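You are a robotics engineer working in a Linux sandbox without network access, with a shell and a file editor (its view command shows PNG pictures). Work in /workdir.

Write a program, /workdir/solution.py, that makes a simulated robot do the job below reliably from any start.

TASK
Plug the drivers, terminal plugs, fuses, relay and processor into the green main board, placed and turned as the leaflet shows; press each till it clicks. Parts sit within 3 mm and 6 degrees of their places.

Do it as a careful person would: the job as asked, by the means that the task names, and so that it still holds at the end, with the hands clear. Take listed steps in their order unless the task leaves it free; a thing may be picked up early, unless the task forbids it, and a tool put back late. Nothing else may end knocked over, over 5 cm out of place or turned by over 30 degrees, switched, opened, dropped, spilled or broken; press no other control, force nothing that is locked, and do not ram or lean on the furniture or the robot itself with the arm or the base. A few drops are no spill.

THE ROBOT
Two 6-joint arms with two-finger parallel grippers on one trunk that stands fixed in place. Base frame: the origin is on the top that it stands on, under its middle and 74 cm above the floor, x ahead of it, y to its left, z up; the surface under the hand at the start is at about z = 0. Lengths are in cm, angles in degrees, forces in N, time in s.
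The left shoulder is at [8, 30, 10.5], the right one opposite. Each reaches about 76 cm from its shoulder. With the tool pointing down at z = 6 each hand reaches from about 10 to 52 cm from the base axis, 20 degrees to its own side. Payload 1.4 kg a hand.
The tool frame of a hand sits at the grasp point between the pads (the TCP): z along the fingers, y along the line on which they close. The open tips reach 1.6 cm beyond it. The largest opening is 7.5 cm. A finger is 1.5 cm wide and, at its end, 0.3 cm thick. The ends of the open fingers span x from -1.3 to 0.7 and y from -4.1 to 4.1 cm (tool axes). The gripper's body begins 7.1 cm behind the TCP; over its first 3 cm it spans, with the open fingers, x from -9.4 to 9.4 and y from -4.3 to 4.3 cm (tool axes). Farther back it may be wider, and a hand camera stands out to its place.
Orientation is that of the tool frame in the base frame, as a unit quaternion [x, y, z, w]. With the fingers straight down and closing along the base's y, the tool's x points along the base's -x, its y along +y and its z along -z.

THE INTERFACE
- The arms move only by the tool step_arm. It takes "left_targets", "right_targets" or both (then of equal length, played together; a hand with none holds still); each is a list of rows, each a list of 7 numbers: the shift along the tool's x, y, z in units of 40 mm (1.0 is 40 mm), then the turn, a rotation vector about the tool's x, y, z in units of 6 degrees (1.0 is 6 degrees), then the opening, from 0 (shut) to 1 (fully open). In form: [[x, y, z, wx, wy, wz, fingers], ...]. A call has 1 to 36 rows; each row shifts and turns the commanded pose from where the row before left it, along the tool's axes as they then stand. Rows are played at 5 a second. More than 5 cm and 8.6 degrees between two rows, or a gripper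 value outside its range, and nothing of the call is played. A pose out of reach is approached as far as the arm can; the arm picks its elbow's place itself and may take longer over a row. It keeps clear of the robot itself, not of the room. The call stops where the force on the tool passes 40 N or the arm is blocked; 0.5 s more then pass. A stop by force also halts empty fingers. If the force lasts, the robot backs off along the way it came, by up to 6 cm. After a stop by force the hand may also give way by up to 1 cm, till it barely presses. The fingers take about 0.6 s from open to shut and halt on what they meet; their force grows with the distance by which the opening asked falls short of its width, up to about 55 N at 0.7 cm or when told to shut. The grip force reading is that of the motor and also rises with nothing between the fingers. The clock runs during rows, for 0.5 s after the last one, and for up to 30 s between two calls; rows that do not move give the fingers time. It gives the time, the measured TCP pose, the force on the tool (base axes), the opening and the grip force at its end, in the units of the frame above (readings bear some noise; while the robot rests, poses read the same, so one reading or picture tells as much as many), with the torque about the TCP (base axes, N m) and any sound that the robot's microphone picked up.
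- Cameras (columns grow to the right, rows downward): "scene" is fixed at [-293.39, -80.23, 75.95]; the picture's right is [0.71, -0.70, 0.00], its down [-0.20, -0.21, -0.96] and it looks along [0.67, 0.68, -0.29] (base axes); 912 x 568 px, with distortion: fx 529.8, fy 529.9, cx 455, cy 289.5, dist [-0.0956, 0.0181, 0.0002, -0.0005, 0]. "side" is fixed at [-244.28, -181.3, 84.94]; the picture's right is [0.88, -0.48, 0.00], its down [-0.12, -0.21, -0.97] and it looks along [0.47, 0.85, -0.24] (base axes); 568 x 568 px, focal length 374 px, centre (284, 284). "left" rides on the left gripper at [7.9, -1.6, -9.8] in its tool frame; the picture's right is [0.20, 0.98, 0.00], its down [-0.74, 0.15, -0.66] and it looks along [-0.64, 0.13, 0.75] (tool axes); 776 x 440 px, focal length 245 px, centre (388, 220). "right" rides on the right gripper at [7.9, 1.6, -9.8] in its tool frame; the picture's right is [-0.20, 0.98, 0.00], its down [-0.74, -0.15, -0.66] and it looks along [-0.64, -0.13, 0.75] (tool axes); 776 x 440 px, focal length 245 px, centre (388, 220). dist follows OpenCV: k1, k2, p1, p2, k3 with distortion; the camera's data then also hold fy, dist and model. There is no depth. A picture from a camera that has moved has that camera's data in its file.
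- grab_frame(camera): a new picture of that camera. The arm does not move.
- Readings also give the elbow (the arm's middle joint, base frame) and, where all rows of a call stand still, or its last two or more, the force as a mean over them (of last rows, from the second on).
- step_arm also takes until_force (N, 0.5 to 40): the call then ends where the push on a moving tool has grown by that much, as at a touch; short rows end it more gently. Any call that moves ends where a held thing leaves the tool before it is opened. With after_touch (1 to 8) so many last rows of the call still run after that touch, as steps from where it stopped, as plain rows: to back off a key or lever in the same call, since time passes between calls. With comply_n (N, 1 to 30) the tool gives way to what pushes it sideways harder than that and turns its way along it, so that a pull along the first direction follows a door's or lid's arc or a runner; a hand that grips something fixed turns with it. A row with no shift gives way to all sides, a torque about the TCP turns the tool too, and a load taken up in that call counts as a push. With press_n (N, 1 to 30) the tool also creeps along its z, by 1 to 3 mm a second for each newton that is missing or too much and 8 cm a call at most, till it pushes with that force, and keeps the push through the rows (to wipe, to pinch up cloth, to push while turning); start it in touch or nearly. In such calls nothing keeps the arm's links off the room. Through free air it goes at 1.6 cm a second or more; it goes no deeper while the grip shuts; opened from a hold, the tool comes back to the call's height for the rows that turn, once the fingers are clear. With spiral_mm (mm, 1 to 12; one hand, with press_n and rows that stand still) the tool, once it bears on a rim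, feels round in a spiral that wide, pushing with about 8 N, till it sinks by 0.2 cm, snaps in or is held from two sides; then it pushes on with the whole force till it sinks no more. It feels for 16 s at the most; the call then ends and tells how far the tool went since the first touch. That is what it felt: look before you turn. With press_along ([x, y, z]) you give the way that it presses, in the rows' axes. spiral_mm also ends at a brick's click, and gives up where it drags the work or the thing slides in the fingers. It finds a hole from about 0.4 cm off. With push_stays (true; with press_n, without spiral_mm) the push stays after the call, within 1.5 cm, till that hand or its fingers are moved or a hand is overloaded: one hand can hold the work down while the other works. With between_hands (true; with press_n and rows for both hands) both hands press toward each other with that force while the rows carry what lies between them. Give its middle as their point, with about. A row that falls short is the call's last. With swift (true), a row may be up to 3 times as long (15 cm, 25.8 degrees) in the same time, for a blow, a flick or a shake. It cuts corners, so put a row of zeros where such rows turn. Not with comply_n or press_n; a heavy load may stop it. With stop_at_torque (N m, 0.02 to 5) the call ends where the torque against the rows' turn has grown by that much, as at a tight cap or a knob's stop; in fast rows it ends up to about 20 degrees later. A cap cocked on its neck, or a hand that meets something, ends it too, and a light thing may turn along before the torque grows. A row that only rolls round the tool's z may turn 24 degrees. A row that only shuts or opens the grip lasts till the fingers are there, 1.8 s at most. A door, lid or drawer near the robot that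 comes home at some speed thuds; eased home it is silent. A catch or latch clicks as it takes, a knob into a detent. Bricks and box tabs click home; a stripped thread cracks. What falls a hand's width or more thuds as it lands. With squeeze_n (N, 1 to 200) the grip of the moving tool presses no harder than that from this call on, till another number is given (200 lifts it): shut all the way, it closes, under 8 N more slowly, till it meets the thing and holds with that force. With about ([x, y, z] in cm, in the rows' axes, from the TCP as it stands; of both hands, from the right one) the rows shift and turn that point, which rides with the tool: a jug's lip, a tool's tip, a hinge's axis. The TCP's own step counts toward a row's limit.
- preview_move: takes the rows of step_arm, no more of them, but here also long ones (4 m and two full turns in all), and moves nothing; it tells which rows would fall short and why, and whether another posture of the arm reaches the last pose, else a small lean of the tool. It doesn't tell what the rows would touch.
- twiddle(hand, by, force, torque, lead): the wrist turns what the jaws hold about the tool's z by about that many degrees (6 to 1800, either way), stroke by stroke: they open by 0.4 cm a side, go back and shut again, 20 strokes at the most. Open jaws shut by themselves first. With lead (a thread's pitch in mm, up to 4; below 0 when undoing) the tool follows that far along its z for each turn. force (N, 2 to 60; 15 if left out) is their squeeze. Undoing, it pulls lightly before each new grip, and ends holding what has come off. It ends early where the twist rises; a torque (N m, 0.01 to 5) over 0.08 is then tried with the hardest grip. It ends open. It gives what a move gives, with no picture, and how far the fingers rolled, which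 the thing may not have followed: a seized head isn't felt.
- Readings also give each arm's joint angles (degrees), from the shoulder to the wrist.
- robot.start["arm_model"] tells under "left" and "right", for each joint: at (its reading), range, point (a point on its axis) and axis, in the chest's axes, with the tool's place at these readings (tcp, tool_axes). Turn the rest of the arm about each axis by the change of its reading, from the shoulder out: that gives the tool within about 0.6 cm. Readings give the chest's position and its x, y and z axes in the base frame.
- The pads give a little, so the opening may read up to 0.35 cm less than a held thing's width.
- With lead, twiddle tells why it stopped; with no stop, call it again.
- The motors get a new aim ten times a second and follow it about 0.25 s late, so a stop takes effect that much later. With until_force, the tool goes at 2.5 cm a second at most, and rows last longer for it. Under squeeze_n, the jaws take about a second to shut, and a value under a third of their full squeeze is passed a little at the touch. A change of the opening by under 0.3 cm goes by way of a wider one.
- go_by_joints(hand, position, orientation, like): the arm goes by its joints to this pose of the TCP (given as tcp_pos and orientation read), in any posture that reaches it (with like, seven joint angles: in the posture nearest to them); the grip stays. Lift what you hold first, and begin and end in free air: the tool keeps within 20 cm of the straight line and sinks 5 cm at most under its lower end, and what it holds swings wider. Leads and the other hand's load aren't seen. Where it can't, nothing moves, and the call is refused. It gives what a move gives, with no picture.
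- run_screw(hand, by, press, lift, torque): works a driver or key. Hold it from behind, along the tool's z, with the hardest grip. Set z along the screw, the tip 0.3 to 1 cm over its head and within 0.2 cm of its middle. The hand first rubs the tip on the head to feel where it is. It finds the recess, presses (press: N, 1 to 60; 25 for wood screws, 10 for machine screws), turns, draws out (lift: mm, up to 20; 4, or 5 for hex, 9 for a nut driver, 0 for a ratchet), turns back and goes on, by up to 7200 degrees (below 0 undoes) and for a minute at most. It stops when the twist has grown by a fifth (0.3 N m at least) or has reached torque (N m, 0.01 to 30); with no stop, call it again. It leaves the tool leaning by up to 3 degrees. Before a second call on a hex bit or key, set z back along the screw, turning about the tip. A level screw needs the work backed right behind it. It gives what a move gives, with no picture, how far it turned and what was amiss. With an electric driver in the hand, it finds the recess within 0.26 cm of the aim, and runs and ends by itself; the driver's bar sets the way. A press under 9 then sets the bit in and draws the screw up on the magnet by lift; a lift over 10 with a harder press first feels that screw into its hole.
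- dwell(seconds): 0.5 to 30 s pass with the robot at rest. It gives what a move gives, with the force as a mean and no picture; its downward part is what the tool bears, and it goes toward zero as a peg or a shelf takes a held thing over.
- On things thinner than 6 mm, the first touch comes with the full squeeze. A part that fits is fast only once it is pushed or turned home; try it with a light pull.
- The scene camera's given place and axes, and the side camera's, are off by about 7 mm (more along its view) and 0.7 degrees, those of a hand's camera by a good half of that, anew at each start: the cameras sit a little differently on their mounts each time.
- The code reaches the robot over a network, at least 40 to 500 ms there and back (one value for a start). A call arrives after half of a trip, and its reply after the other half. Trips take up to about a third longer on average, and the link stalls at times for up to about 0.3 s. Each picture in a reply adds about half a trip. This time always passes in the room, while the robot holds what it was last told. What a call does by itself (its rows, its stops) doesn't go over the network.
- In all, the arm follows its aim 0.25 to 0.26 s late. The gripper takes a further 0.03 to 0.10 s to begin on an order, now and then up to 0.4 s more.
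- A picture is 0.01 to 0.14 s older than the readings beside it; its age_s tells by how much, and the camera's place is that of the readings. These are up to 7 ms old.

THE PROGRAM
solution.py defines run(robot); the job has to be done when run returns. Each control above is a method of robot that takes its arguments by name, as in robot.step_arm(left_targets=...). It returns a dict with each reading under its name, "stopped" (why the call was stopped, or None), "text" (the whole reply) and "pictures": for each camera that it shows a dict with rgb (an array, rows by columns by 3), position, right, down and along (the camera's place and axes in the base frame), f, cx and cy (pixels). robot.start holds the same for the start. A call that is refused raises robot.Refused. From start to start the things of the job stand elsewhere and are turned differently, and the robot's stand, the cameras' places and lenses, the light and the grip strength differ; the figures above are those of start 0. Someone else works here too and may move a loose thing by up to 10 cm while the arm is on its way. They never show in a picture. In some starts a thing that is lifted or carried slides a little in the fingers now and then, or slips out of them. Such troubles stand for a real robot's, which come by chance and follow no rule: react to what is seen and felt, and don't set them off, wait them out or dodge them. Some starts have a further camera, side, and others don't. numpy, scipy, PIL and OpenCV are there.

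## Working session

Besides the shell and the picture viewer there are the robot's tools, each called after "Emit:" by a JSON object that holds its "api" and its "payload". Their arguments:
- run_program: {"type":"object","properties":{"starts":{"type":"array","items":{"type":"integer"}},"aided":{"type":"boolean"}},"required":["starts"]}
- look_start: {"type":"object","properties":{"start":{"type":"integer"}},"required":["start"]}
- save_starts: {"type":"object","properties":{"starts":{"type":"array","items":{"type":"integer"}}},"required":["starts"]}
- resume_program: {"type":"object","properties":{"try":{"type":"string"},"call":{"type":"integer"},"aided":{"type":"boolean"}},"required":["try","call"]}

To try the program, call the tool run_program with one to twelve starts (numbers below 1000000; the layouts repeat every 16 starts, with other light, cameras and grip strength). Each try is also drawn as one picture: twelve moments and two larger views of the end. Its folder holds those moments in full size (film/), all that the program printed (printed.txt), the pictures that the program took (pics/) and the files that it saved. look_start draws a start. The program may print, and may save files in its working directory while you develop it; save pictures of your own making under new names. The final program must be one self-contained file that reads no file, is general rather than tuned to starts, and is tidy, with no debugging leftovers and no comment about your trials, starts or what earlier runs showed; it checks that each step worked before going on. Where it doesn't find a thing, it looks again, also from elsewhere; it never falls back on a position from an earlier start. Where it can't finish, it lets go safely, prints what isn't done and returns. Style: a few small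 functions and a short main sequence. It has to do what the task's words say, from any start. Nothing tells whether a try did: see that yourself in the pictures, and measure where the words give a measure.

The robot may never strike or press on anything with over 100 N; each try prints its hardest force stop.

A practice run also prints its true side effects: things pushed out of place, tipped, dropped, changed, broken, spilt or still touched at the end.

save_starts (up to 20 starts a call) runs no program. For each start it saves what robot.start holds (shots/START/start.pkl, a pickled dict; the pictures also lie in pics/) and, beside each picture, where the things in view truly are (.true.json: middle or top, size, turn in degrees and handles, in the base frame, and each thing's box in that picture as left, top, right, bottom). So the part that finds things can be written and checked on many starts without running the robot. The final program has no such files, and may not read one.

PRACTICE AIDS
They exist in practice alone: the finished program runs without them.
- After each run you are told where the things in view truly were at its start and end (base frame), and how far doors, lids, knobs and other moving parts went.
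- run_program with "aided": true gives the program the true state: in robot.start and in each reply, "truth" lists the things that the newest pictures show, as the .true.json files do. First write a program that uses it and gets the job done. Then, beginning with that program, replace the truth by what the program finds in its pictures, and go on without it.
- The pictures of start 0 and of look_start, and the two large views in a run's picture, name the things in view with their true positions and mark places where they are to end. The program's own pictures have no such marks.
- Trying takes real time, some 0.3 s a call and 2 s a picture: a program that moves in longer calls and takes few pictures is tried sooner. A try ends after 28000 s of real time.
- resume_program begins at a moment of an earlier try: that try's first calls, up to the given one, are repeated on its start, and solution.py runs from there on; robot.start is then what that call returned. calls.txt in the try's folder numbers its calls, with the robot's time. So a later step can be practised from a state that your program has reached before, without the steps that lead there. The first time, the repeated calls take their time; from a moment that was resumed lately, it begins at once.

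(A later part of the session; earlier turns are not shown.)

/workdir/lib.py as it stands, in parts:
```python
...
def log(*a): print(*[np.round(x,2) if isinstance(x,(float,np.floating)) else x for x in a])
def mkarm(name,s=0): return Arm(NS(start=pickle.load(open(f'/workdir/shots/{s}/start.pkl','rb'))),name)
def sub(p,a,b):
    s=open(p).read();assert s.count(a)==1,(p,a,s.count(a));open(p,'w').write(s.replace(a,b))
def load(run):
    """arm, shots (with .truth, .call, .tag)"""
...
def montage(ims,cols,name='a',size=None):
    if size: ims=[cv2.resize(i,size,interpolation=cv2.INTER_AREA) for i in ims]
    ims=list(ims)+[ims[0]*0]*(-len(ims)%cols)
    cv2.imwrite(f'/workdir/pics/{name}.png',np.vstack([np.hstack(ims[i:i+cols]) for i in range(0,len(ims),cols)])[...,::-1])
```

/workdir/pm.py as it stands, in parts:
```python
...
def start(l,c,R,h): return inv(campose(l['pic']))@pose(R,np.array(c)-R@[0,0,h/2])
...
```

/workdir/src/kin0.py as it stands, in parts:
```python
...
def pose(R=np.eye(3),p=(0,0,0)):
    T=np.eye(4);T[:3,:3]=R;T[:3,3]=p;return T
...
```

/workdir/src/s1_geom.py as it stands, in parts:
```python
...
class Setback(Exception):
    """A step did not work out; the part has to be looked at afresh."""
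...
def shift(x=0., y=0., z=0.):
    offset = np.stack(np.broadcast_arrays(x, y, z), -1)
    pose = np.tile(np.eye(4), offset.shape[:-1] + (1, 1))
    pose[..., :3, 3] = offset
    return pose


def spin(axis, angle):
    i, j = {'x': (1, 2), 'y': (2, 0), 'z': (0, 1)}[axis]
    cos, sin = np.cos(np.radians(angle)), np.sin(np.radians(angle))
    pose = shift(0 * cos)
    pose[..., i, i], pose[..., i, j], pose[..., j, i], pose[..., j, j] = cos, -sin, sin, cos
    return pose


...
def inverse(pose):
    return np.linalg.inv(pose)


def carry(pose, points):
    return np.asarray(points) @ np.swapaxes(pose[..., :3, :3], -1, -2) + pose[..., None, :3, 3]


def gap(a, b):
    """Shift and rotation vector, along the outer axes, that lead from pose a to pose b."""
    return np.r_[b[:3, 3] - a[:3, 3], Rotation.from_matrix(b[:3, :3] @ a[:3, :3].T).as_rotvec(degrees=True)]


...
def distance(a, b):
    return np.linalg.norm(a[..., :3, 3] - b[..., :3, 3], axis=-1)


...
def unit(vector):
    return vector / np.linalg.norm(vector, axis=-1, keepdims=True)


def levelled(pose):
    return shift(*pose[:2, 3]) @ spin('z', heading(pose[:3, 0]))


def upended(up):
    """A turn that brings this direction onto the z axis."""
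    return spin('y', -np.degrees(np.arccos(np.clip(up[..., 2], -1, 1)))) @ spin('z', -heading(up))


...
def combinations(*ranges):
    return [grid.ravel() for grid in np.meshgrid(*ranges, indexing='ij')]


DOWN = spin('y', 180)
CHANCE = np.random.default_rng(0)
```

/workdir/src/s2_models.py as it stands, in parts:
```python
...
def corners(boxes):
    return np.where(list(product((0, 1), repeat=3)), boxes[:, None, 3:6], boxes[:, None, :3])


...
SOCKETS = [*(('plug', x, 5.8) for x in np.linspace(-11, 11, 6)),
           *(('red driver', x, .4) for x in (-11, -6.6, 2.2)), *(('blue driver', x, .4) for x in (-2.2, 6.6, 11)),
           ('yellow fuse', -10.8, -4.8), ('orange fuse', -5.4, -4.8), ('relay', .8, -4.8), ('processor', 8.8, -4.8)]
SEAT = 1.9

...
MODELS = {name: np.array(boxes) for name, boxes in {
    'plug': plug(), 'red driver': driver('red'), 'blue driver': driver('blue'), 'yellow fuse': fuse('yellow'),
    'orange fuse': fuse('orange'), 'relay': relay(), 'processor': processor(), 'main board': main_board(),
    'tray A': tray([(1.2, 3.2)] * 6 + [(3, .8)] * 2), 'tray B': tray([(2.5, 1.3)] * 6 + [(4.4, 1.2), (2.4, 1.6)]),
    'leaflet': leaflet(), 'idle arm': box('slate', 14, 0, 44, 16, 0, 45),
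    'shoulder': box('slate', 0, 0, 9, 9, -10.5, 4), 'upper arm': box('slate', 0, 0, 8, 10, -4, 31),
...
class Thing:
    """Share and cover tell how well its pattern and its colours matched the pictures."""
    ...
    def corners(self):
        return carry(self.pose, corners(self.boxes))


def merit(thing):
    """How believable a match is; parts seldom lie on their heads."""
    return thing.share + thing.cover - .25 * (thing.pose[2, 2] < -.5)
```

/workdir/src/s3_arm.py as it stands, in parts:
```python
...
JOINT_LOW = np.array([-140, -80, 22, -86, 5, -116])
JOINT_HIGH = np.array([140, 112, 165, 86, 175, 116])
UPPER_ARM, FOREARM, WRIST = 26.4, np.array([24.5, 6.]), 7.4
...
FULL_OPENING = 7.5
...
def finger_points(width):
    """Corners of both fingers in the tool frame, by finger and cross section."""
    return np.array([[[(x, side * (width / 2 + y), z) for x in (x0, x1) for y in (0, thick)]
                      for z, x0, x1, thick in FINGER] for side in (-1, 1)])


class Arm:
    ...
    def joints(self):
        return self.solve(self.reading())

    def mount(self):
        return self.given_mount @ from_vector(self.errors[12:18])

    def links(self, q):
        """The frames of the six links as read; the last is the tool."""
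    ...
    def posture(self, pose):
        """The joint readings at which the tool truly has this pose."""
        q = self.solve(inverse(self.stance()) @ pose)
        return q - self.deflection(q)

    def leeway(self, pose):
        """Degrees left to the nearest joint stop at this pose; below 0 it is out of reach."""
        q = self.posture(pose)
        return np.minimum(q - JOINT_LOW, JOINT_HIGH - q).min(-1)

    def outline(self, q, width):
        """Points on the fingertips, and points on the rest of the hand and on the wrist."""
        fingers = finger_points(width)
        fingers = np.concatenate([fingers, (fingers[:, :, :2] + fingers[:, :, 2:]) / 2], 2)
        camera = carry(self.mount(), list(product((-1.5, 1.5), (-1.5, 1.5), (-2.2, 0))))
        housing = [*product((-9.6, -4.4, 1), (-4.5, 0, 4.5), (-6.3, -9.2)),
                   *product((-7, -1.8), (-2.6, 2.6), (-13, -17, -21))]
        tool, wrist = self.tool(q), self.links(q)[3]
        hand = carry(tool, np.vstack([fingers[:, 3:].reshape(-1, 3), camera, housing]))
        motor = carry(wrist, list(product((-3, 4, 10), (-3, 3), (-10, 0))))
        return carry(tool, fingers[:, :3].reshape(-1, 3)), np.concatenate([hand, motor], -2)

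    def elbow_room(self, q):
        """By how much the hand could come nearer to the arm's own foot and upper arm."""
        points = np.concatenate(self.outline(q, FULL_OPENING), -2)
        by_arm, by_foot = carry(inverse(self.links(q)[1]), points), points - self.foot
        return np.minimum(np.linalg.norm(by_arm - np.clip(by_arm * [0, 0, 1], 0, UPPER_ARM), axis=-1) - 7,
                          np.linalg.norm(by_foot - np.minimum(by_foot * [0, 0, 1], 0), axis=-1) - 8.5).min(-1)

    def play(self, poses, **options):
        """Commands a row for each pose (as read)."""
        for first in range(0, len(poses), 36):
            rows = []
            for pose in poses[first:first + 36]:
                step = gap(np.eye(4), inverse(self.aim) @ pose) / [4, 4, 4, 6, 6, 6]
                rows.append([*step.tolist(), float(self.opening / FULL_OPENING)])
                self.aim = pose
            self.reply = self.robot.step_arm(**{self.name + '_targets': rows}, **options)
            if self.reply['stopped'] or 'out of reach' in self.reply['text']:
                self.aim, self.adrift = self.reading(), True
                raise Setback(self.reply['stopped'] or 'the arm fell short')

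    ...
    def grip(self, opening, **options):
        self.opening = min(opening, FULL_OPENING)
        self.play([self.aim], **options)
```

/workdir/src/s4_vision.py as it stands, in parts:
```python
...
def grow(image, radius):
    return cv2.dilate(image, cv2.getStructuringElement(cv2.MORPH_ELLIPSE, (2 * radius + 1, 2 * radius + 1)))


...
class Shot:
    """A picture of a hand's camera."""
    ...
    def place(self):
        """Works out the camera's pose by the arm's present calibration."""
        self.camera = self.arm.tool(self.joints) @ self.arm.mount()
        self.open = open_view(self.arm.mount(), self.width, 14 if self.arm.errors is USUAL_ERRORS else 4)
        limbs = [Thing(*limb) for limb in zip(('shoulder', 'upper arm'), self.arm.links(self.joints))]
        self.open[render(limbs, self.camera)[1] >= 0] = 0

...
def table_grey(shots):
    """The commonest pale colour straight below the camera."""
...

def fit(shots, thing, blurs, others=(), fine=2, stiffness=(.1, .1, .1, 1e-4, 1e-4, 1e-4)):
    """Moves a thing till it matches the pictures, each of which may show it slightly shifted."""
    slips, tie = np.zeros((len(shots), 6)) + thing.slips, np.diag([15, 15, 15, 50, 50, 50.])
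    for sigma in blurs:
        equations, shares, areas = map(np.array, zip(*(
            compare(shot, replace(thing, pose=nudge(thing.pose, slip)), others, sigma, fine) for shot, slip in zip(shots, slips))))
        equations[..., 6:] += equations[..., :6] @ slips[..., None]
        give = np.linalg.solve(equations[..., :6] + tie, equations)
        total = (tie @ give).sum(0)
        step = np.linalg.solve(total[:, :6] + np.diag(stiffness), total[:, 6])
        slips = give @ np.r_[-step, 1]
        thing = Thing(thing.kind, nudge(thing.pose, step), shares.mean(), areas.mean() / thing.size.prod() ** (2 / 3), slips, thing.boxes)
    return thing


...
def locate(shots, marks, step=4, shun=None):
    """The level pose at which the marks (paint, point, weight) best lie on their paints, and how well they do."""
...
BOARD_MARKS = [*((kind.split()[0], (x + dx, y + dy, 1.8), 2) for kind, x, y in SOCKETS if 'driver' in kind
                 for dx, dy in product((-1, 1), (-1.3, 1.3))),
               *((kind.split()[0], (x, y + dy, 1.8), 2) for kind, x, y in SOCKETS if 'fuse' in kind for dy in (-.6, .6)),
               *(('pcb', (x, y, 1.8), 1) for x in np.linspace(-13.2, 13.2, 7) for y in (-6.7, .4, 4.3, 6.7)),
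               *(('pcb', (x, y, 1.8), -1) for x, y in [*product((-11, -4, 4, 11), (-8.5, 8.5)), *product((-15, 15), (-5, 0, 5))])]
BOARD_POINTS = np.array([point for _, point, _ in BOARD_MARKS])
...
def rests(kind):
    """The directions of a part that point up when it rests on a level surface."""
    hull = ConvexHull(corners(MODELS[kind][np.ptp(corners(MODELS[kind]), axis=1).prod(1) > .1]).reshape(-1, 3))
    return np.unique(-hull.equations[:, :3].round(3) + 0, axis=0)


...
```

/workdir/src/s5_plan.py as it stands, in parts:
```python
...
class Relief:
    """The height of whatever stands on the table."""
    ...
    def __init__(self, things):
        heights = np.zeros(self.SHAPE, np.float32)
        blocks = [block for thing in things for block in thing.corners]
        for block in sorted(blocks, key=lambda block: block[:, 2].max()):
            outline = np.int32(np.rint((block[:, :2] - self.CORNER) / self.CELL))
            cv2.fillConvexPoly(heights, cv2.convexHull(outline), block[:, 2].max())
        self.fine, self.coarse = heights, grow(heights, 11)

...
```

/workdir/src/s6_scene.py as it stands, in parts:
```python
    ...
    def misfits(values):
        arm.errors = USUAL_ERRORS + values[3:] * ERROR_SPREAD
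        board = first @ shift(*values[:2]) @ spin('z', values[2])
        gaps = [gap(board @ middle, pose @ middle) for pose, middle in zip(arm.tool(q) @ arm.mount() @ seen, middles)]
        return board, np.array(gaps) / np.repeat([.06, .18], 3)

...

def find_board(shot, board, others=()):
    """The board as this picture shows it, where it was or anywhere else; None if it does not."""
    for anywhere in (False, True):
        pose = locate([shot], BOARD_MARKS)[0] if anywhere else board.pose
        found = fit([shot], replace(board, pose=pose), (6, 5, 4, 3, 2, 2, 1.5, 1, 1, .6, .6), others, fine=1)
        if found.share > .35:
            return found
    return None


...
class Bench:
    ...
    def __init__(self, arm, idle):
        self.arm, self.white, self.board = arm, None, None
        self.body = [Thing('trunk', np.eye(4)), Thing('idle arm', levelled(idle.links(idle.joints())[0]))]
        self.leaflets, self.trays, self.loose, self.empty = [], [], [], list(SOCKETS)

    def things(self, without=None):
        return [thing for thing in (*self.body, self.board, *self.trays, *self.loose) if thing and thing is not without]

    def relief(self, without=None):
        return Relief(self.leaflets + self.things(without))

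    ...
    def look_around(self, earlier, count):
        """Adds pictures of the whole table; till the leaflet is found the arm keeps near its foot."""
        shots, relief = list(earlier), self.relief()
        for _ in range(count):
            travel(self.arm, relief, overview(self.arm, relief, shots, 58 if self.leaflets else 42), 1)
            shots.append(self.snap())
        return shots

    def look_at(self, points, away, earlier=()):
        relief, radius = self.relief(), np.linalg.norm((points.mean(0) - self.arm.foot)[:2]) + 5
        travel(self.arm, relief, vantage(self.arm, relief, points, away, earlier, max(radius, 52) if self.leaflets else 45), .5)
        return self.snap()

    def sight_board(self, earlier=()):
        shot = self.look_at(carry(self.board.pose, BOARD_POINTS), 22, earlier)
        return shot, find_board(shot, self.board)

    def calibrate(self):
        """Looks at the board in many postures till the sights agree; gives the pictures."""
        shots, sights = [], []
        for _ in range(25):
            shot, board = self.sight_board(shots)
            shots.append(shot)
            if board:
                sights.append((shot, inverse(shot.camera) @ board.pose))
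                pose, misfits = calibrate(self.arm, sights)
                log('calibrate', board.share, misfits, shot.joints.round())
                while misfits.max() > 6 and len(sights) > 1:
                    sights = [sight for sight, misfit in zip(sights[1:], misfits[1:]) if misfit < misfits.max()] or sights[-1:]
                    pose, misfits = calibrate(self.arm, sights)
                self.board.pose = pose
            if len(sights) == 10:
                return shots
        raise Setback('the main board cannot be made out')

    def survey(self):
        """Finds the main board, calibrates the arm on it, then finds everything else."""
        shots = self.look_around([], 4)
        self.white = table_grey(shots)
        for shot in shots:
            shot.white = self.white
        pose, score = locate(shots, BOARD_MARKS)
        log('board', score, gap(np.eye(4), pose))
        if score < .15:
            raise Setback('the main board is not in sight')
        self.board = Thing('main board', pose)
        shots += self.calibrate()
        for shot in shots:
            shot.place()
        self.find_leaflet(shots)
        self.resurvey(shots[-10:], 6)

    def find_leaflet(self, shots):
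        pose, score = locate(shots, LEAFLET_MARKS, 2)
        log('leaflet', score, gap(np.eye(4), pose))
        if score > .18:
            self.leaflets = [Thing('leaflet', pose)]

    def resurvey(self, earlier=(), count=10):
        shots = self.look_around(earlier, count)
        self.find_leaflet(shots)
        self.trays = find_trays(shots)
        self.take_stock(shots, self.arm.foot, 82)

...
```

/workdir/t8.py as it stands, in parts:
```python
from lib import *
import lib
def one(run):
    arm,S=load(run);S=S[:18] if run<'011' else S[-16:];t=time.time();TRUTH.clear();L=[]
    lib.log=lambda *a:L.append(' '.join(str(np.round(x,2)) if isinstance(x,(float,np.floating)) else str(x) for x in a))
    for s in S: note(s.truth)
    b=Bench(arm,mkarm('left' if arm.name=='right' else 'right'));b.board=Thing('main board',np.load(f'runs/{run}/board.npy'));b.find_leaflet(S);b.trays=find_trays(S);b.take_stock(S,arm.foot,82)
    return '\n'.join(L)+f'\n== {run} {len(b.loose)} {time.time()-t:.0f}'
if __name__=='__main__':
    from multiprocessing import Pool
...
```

```bash
cd /workdir && export OMP_NUM_THREADS=1 && cat > t.py <<'E'
from lib import *
arm,S=load('011_start9');print(S[0].white,[locate([s],BOARD_MARKS)[1] for s in S])
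montage([s.rgb*np.maximum(s.open,.5)[...,None] for s in S],4,size=(388,220))
E
python3 t.py
```

```text
(np.float32(163.0), np.float32(167.0), np.float32(159.0)) [np.float32(0.066573896), np.float32(0.014094103), np.float32(0.04787247), np.float32(0.06811993)][ WARN:0@1.827] global loadsave.cpp:1063 imwrite_ Unsupported depth image for selected encoder is fallbacked to CV_8U.
```

View /workdir/pics/a.png

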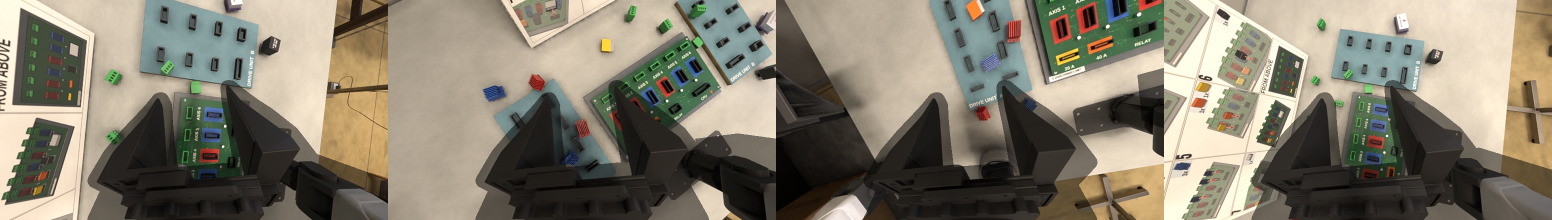

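```bash
cd /workdir && export OMP_NUM_THREADS=1 PYTHONUNBUFFERED=1 && cat > e.py <<'E'
from lib import sub
p='src/s6_scene.py'
s=open(p).read();a=s.index('    def sight_board');b=s.index('    def find_leaflet')
open(p,'w').write(s[:a]+'''    def sight_board(self, earlier=()):
        """Looks for the board till a picture shows it well; gives that picture."""
        shots = list(earlier)
        for attempt in range(9):
            shots = self.look_around(shots, 1) if attempt % 3 == 2 else [*shots, self.look_at(carry(self.board.pose, BOARD_POINTS), 22, shots)]
            board = find_board(shots[-1], self.board)
            self.board.pose = board.pose if board else locate(shots[-1:], BOARD_MARKS)[0]
            if board:
                return shots[-1]
        raise Setback('the main board is not in sight')

    def calibrate(self):
        """Looks at the board in many postures till the sights agree; gives their pictures."""
        sights = []
        for _ in range(30):
            shot = self.sight_board([shot for shot, _ in sights])
            sights.append((shot, inverse(shot.camera) @ self.board.pose))
            self.board.pose, misfits = calibrate(self.arm, sights)
            log('calibrate', misfits, shot.joints.round())
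            while misfits.max() > 6 and len(sights) > 1:
                sights = [sight for sight, misfit in zip(sights[1:], misfits[1:]) if misfit < misfits.max()] or sights[-1:]
                self.board.pose, misfits = calibrate(self.arm, sights)
            if len(sights) == 10:
                return [shot for shot, _ in sights]
        raise Setback('the sights of the main board do not agree')

    def survey(self):
        """Calibrates the arm on the main board, then finds everything else."""
        shots = self.calibrate()
        self.white = table_grey(shots)
        for shot in shots:
            shot.white = self.white
            shot.place()
        shots = self.look_around(shots, 2)
        self.find_leaflet(shots)
        self.resurvey(shots, 5)

'''+s[b:])
sub(p,"self.arm, self.white, self.board = arm, None, None","self.arm, self.white, self.board = arm, None, Thing('main board', first_glimpse(arm)[0])")
sub(p,"def find_board(",'''def first_glimpse(arm):
    """Where this hand's picture at the start suggests the board to be, and how strongly."""
    return locate([Shot(arm, arm.robot.start['pictures'][arm.name])], BOARD_MARKS)


def find_board(''')
p='src/s4_vision.py'
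sub(p,"stiffness=(.1, .1, .1, 1e-4, 1e-4, 1e-4)):","stiffness=(.01, .01, .01, 1e-4, 1e-4, 1e-4)):")
sub(p,"""    slips, tie = np.zeros((len(shots), 6)) + thing.slips, np.diag([15, 15, 15, 50, 50, 50.])
""","""    start, slips = thing.pose, np.zeros((len(shots), 6)) + thing.slips
    tie = np.eye(6) * (15 if len(shots) > 1 else 1e7)
""")
sub(p,"np.diag(stiffness), total[:, 6])","np.diag(stiffness), total[:, 6] + stiffness * gap(thing.pose, start))")
sub(p,"""    return np.unique(-hull.equations[:, :3].round(3) + 0, axis=0)
""","""    ups = unit(np.unique(-hull.equations[:, :3].round(3) + 0, axis=0))
    rocked = spin('z', np.arange(0, 360, 45)[:, None, None]) @ upended(ups)
    heights = -carry(spin('x', np.array([[0], [13]])) @ rocked, hull.points - body_middle(kind))[..., 2].min(-1)
    return ups[(heights[:, 1] > heights[:, 0]).all(0)]
""")
sub('src/s2_models.py',"def merit",'''def body_middle(kind):
    return np.array([0, 0, (TONGUE + MODELS[kind][:, 5].max()) / 2])


def merit''')
sub('src/s2_models.py',"SEAT = 1.9","SEAT, TONGUE = 1.9, .8")
p='src/s3_arm.py'
s=open(p).read();a=s.index('    def outline');b=s.index('    def play')
open(p,'w').write(s[:a]+'''    def outline(self, q, width):
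        """Points on the fingertips, and points on the rest of the hand and on the wrist."""
        fingers = finger_points(0)
        fingers = np.concatenate([fingers, (fingers[:, 1:] + fingers[:, :-1]) / 2], 1)
        fingers = np.concatenate([fingers, (fingers[:, :, :2] + fingers[:, :, 2:]) / 2], 2).reshape(-1, 3)
        tips = fingers[:, 2] > -1.5
        fingers = fingers + np.multiply.outer(width / 2, np.repeat([(0, -1, 0), (0, 1, 0)], len(fingers) // 2, 0))
        camera = carry(self.mount(), list(product((-1.5, 0, 1.5), (-1.5, 0, 1.5), (-2.2, 0))))
        housing = [*product(np.linspace(-9.6, 1, 6), (-4.5, 4.5), (-6.3, -9.2)), *product((-9.6, 1), (-2.2, 0, 2.2), (-6.3,)),
                   *product((-7, -1.8), (-2.6, 2.6), (-13, -17, -21))]
        tool, wrist = self.tool(q), self.links(q)[3]
        return carry(tool, fingers[..., tips, :]), np.concatenate([
            carry(tool, fingers[..., ~tips, :]), carry(tool, [*camera, *housing]),
            carry(wrist, list(product((-3, 4, 10), (-3, 3), (-10, 0))))], -2)

    def elbow_room(self, q):
        """By how much the hand could come nearer to the arm's own foot and upper arm."""
        points = np.concatenate(self.outline(q, FULL_OPENING), -2)
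        by_arm, by_foot = carry(inverse(self.links(q)[1]), points), points - self.foot
        return np.minimum(np.linalg.norm(by_arm - np.clip(by_arm * [0, 0, 1], 0, UPPER_ARM), axis=-1) - 7,
                          np.linalg.norm(by_foot - np.minimum(by_foot * [0, 0, 1], 0), axis=-1) - 8.5).min(-1)

'''+s[b:])
sub('src/s5_plan.py',"self.fine, self.coarse = heights, grow(heights, 11)","self.fine, self.medium, self.coarse = (grow(heights, radius) for radius in (1, 4, 11))")
open('src/s5_plan.py','a').write('''

# ---------------------------------------------------------------- choosing grips

IMPOSSIBLE, DETOUR, FINGERTIP = 100, 14, 1.6
SIDES = np.array([*spin('z', np.arange(0, 360, 90)), *spin('x', np.array([90, -90]))])


def hindrance(arm, relief, poses, opening):
    """What speaks against each of these tool poses: little room, or joints near their stops."""
    leeway = arm.leeway(poses)
    cost = .3 * np.maximum(10 - leeway, 0) + 3 * IMPOSSIBLE * (leeway < 0) + 3 * IMPOSSIBLE * (poses[:, 2, 2] > -.4)
    able = cost < IMPOSSIBLE
    q = arm.posture(poses[able])
    tips, hand = arm.outline(q, (opening + 0 * cost)[able])
    room = np.min([relief.room(tips, relief.fine).min(1), relief.room(hand, relief.medium).min(1) - .2, arm.elbow_room(q)], 0)
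    cost[able] += (np.where(room < 0, IMPOSSIBLE - 30 * room, 0) + 4 * np.clip(-relief.room(tips, relief.medium).min(1), 0, 1)
                   + 2 * np.clip(1.2 - relief.room(hand, relief.coarse).min(1), 0, 2))
    return cost


def pinch(kind, choices):
    """For rows of side, pitch, lean, twist, depth, offset and slack: the tool's pose in the part's frame,
    the opening to come with, the width gripped, and what speaks against such a grip."""
    side, pitch, lean, twist, depth, offset, slack = choices.T
    frames, middle, model = SIDES[np.int32(side)], body_middle(kind), MODELS[kind]
    half = np.r_[model[0, 3:5], middle[2] - TONGUE]
    turns, axes = frames @ spin('y', pitch) @ DOWN @ spin('x', lean) @ spin('z', twist), np.abs(frames[:, :3, 1])
    poses = shift(*(middle - axes * [0, 0, TONGUE / 2]).T) @ turns @ shift(offset, 0, depth - FINGERTIP)
    width = axes @ (2 * half + [0, 0, TONGUE])
    pads = carry(poses, width[:, None, None] * [(0, -.5, 0), (0, .5, 0)] + [0, 0, FINGERTIP - .3])
    overlap = (half - np.abs(pads - middle) + 9 * axes[:, None]).min((1, 2))
    opening = 2 * (np.abs(carry(inverse(poses), corners(model[:10]).reshape(-1, 3))[..., 1]).max(1) + slack)
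    cost = ((lean ** 2 + twist ** 2) / 60 + 3 * np.abs(offset) + 2 * np.abs(.7 - depth) + 5 * np.abs(1.1 - slack)
            + 25 * np.maximum(.35 - overlap, 0) + 3 * axes[:, 2] + IMPOSSIBLE * ((overlap < 0) | (slack < .35)))
    return poses, np.minimum(opening, FULL_OPENING), width, cost


def seating_cost(arm, relief, seat, grips, width, margin):
    """What speaks against plugging a part in with each of these grips; a steep view of it is best."""
    low = carry(grips, finger_points(3)[:, :2].reshape(-1, 3))[..., 2].min(1)
    able = (low > TONGUE + margin) & (np.abs(grips[:, :2, 1]).max(1) > .995) & (grips[:, 2, 2] < -.45)
    cost = np.full(len(grips), 3. * IMPOSSIBLE)
    view = unit((grips[able] @ arm.mount())[:, :3, 3])[:, 2]
    cost[able] = hindrance(arm, relief, seat @ grips[able], (width + 0 * cost)[able] + 1) + 5 * (1 - view) + 4 * (1 + grips[able, 2, 2])
    return cost


def square_choices():
    return np.stack(combinations(range(6), np.arange(-180, 180, 5), [0], [0], np.arange(-.3, .8, .15), [0], [.6, 1.1]), 1)


def plan_grip(arm, relief, cleared, part, seat):
    """The best grip on a part: its cost, the tool's pose, the opening and the width. Cleared is the relief
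    without the part. If no square grip is possible, skewed ones are bred from the least bad."""
    choices = square_choices()
    for spread in (1, .7, .5, .3, .2, .1, 0):
        grips, opening, width, cost = pinch(part.kind, choices)
        poses = part.pose @ grips
        cost += np.maximum(hindrance(arm, relief, poses, opening), hindrance(arm, cleared, poses, width))
        from_top = np.degrees(np.arccos(np.clip(-grips[:, 2, 2], -1, 1)))
        cost += np.minimum(seating_cost(arm, cleared, seat, grips, width, .4), DETOUR + from_top / 30 + 15 * (from_top > 141))
        best = np.argsort(cost)
        if not spread or (spread == 1 and cost[best[0]] < IMPOSSIBLE):
            break
        choices = np.repeat(choices[best[:int(20 + 400 * spread ** 3)]], 12 // spread ** .5 * 2, 0)
        choices[1:] += CHANCE.normal(0, spread, choices[1:].shape) * [0, 10, 18, 18, .4, .4, .3]
    log('grip', cost[best[0]], choices[best[0]], 'tilt', np.degrees(np.arccos(-poses[best[0], 2, 2])), arm.posture(poses[best[0]]).round())
    return cost[best[0]], poses[best[0]], opening[best[0]], width[best[0]]
''')
sub('src/s3_arm.py',"""        return np.minimum(q - JOINT_LOW, JOINT_HIGH - q).min(-1)""","""        return np.minimum(q - JOINT_LOW, JOINT_HIGH - q).min(-1) - 10 * np.maximum(distance(self.tool(q), pose) - .2, 0)""")
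sub('t8.py',"    return '\\n'.join(L)","    pickle.dump((arm.name,arm.errors,[(t.kind,t.pose) for t in b.leaflets+b.things()]),open(f'runs/{run}/scene.pkl','wb'))\n    return '\\n'.join(L)")
E
python3 e.py; python3 t8.py 010_start{0,4,6,7,12,13} | grep ==; cat > t9.py <<'E'
from lib import *
import lib
def scene(f):
    name,err,T=pickle.load(open(f,'rb'));arm=mkarm(name);arm.errors=err;T=[Thing(*t) for t in T if t[0]!='idle arm'];parts=[t for t in T if t.kind in {k for k,_,_ in SOCKETS}];base=Relief([t for t in T if t not in parts])
    for p in parts:
        m=p.middle
        if p.pose[2,2]<-.9: p.pose=p.pose@spin('x',180)
        if p.pose[2,2]>.93: p.pose=levelled(p.pose)
        p.pose=shift(*(m-p.middle))@p.pose;lo=p.corners[...,2].min();p.pose=shift(z=(min(1,-base.room(m[None]*[1,1,0],base.fine)[0]) if lo<1.4 else lo)-lo)@p.pose
    return arm,T,parts,next(t for t in T if t.kind=='main board')
def one(f):
    arm,T,parts,B=scene(f);L=[];lib.log=lambda *a:L.append(' '.join(str(np.round(x,1)) if isinstance(x,(float,np.floating,np.ndarray)) else str(x) for x in a));out=[];t=time.time();n=0
    for k,x,y in SOCKETS:
        P=[p for p in parts if p.kind==k]
        if not P: continue
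        p=min(P,key=lambda p:np.linalg.norm(p.middle-arm.foot));R=Relief(T);T.remove(p);parts.remove(p);seat=B.pose@shift(x,y,SEAT);c=plan_grip(arm,R,Relief(T),p,seat);T.append(Thing(k,seat));n+=c[0]>DETOUR
        if c[0]>22: out.append(f'{k} r {np.linalg.norm((p.middle-arm.foot)[:2]):.1f} upz {p.pose[2,2]:.1f} '+L[-1])
    return f'== {f} detours {n} {time.time()-t:.0f}s\n'+'\n'.join(out)
if __name__=='__main__':
    for k in('plug','red driver','yellow fuse','relay','processor'): print(k,rests(k).round(2).tolist())
    from multiprocessing import Pool
    print('\n'.join(Pool(2).map(one,sorted(glob.glob('runs/01[01]*/scene.pkl')),1)))
E
python3 t9.py
```

```text
plug [[-1.0, 0.0, 0.0], [0.0, -1.0, 0.0], [0.0, 0.0, -1.0], [0.0, 0.0, 1.0], [0.0, 1.0, 0.0], [1.0, 0.0, 0.0]]
red driver [[-1.0, 0.0, 0.0], [-1.0, 0.0, -0.06], [-0.67, 0.0, 0.74], [0.0, -0.94, -0.34], [0.0, -0.85, 0.53], [0.0, 0.0, -1.0], [0.0, 0.0, 1.0], [0.0, 0.85, 0.53], [0.0, 0.94, -0.34], [0.67, 0.0, 0.74], [1.0, 0.0, -0.06], [1.0, 0.0, 0.0]]
yellow fuse [[-1.0, 0.0, 0.0], [0.0, -1.0, 0.0], [0.0, 0.0, -1.0], [0.0, 1.0, 0.0], [1.0, 0.0, 0.0]]
relay [[-1.0, 0.0, 0.0], [0.0, -1.0, 0.0], [0.0, 0.0, -1.0], [0.0, 0.0, 1.0], [0.0, 1.0, 0.0], [1.0, 0.0, 0.0]]
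processor [[0.0, -0.96, -0.28], [0.0, -0.5, 0.87], [0.0, 0.0, -1.0], [0.0, 0.0, 1.0], [0.0, 0.5, 0.87], [0.0, 0.96, -0.28]]
== runs/011_start1/scene.pkl detours 4 3s
yellow fuse r 58.0 upz 0.3 grip 30.2 [  4.  -50.    0.    0.    0.1   0.    0.6] tilt 31.6 [  9.  59.  41.  49. 105.  -9.]
== runs/011_start11/scene.pkl detours 8 5s
red driver r 10.3 upz 0.1 grip 41.7 [  5.  118.1   9.7  23.1  -0.2  -0.    0.8] tilt 31.9 [ 26.   9. 131.  69. 105.  27.]
yellow fuse r 24.7 upz 0.0 grip 25.3 [ 4.  10.   0.   0.   0.1  0.   1.1] tilt 11.7 [ 56.  -5. 134.  48.  80.  93.]
== runs/011_start5/scene.pkl detours 5 6s
plug r 26.6 upz 0.1 grip 25.9 [   3.  -110.     0.     0.    -0.2    0.     1.1] tilt 35.7 [ 52. -24. 153.  18.  81. -56.]
yellow fuse r 64.7 upz 0.1 grip 33.3 [  5.  140.    0.    0.   -0.2   0.    1.1] tilt 41.9 [ -5.  70.  27.  46. 108.  26.]
orange fuse r 51.3 upz -0.1 grip 24.5 [   3.  -116.3    6.    11.4    0.3   -0.1    1.1] tilt 17.7 [  7.  52.  53.  58.  88. -22.]
== runs/011_start8/scene.pkl detours 3 4s
multiprocessing.pool.RemoteTraceback: 
"""
Traceback (most recent call last):
  File "/workdir/t8.py", line 7, in one
    b=Bench(arm,mkarm('left' if arm.name=='right' else 'right'));b.board=Thing('main board',np.load(f'runs/{run}/board.npy'));b.find_leaflet(S);b.trays=find_trays(S);b.take_stock(S,arm.foot,82)
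  File "/workdir/solution.py", line 966, in __init__
    for kind, wanted in Counter(kind for kind, _, _ in self.empty).items():
                                                                      ^^^^^
  File "/workdir/solution.py", line 938, in first_glimpse
    raise Setback('the main board is not in sight')
           ~~~~~~^^^^^^^^^^^^^^^^^^^^^^^^^^^^^^^^^^
  File "/workdir/solution.py", line 470, in __init__
    self.camera = self.arm.tool(self.joints) @ self.arm.mount()
                                          ^^^^^^^^^^^^^^
KeyError: 'rgb'
"""

The above exception was the direct cause of the following exception:

Traceback (most recent call last):
  File "/workdir/t8.py", line 12, in <module>
    print('\n'.join(Pool(2).map(one,sys.argv[1:],1)))
                    ~~~~~~~~~~~^^^^^^^^^^^^^^^^^^^^
KeyError: 'rgb'
```

```bash
cd /workdir && ls -la . src exp runs && cat build.py
```

```text
.:
total 2024
drwxr-xr-x 10 agent agent    4096 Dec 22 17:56 .
drwxr-xr-x 22 root  root     4096 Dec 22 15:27 ..
-rw-r--r--  1 agent agent    1012 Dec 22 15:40 ba.py
-rw-r--r--  1 agent agent    1605 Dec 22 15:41 bm.py
-rwxr-xr-x  1 agent agent     501 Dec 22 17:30 build.py
-rw-r--r--  1 agent agent    1902 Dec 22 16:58 cal.py
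-rw-r--r--  1 agent agent    1821 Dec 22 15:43 calib.py
-rw-r--r--  1 agent agent     565 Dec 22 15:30 crop.py
drwxr-xr-x  2 agent agent    4096 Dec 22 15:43 d4
drwxr-xr-x  2 agent agent    4096 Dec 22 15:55 d5
-rw-r--r--  1 agent agent   10038 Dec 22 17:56 e.py
drwxr-xr-x  2 agent agent    4096 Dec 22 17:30 exp
-rw-r--r--  1 agent agent    1374 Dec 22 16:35 fake.py
-rw-r--r--  1 agent agent     817 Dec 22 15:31 k0.py
-rw-r--r--  1 agent agent    1951 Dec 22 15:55 km.py
-rw-r--r--  1 agent agent     572 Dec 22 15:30 lay.py
-rw-r--r--  1 agent agent    2187 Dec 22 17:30 lib.py
drwxr-xr-x  2 agent agent    4096 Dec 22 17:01 pics
-rw-r--r--  1 agent agent    3908 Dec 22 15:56 pm.py
drwxr-xr-x 28 agent agent    4096 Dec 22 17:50 runs
drwxr-xr-x 18 agent agent    4096 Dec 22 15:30 shots
-rwxr-xr-x  1 agent agent     844 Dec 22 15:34 show.py
-rw-r--r--  1 agent agent   52988 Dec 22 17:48 solution.py
drwxr-xr-x  2 agent agent    4096 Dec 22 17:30 src
drwxr-xr-x  3 agent agent    4096 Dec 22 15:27 start0
-rw-r--r--  1 agent agent     178 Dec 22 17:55 t.py
-rw-r--r--  1 agent agent     572 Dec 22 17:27 t2.py
-rw-r--r--  1 agent agent    1116 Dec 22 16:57 t3.py
-rw-r--r--  1 agent agent    1852 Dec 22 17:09 t4.py
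-rw-r--r--  1 agent agent 1868474 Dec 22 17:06 t5.pkl
-rw-r--r--  1 agent agent    1560 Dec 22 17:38 t5.py
-rw-r--r--  1 agent agent    2299 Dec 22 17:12 t6.py
-rw-r--r--  1 agent agent    1741 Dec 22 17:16 t7.py
-rw-r--r--  1 agent agent     788 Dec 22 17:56 t8.py
-rw-r--r--  1 agent agent    1579 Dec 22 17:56 t9.py

exp:
total 40
drwxr-xr-x  2 agent agent 4096 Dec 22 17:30 .
drwxr-xr-x 10 agent agent 4096 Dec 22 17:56 ..
-rw-r--r--  1 agent agent 1156 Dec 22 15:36 base.py
-rw-r--r--  1 agent agent 2617 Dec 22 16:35 collect.py
-rw-r--r--  1 agent agent 1215 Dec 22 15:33 p1.py
-rw-r--r--  1 agent agent 1129 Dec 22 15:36 p2.py
-rw-r--r--  1 agent agent 1894 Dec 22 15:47 p3.py
-rw-r--r--  1 agent agent 1564 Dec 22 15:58 p4.py
-rw-r--r--  1 agent agent  940 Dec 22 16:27 p5.py
-rw-r--r--  1 agent agent  641 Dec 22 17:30 survey.py

runs:
total 112
drwxr-xr-x 28 agent agent 4096 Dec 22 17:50 .
drwxr-xr-x 10 agent agent 4096 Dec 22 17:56 ..
drwxr-xr-x  3 agent agent 4096 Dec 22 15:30 002_start1
drwxr-xr-x  4 agent agent 4096 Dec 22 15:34 003_start0
drwxr-xr-x  4 agent agent 4096 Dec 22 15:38 004_start0
drwxr-xr-x  4 agent agent 4096 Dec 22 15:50 005_start15
drwxr-xr-x  4 agent agent 4096 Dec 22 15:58 006_start0
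drwxr-xr-x  4 agent agent 4096 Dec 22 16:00 007_start0
drwxr-xr-x  4 agent agent 4096 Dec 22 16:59 008_start1
drwxr-xr-x  4 agent agent 4096 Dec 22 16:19 008_start4
drwxr-xr-x  4 agent agent 4096 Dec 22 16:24 008_start6
drwxr-xr-x  4 agent agent 4096 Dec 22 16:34 009_start0
drwxr-xr-x  4 agent agent 4096 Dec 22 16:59 010_start0
drwxr-xr-x  4 agent agent 4096 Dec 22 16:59 010_start12
drwxr-xr-x  4 agent agent 4096 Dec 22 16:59 010_start13
drwxr-xr-x  4 agent agent 4096 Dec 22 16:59 010_start4
drwxr-xr-x  4 agent agent 4096 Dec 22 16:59 010_start6
drwxr-xr-x  4 agent agent 4096 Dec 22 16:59 010_start7
drwxr-xr-x  4 agent agent 4096 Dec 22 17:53 011_start1
drwxr-xr-x  4 agent agent 4096 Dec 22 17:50 011_start10
drwxr-xr-x  4 agent agent 4096 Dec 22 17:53 011_start11
drwxr-xr-x  4 agent agent 4096 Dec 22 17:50 011_start14
drwxr-xr-x  4 agent agent 4096 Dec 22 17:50 011_start15
drwxr-xr-x  4 agent agent 4096 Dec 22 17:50 011_start2
drwxr-xr-x  4 agent agent 4096 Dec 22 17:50 011_start3
drwxr-xr-x  4 agent agent 4096 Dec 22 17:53 011_start5
drwxr-xr-x  4 agent agent 4096 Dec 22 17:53 011_start8
drwxr-xr-x  4 agent agent 4096 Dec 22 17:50 011_start9

src:
total 88
drwxr-xr-x  2 agent agent  4096 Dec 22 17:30 .
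drwxr-xr-x 10 agent agent  4096 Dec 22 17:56 ..
-rw-r--r--  1 agent agent  2630 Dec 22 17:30 dev.py
-rw-r--r--  1 agent agent  2663 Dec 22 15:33 kin0.py
-rw-r--r--  1 agent agent  3190 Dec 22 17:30 s1_geom.py
-rw-r--r--  1 agent agent  5889 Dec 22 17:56 s2_models.py
-rw-r--r--  1 agent agent  9405 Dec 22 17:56 s3_arm.py
-rw-r--r--  1 agent agent 19111 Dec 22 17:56 s4_vision.py
-rw-r--r--  1 agent agent  9477 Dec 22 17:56 s5_plan.py
-rw-r--r--  1 agent agent  8039 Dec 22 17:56 s6_scene.py
-rw-r--r--  1 agent agent  5694 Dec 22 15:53 vis0.py
#!/usr/bin/env python3
"""build.py [final | exp/file.py]: dev builds append the recording harness"""
import sys,glob
a=sys.argv[1:]
s=''.join(open(f).read() for f in sorted(glob.glob('/workdir/src/s[0-9]_*.py')))
if a==['final']: s=''.join(l for l in s.splitlines(True) if not l.lstrip().startswith('log('))
else: s+='\n'+''.join(open(f).read() for f in a)+open('/workdir/src/dev.py').read()
open('/workdir/solution.py','w').write(s);compile(s,'solution.py','exec');print(len(s.splitlines()),'lines')
```

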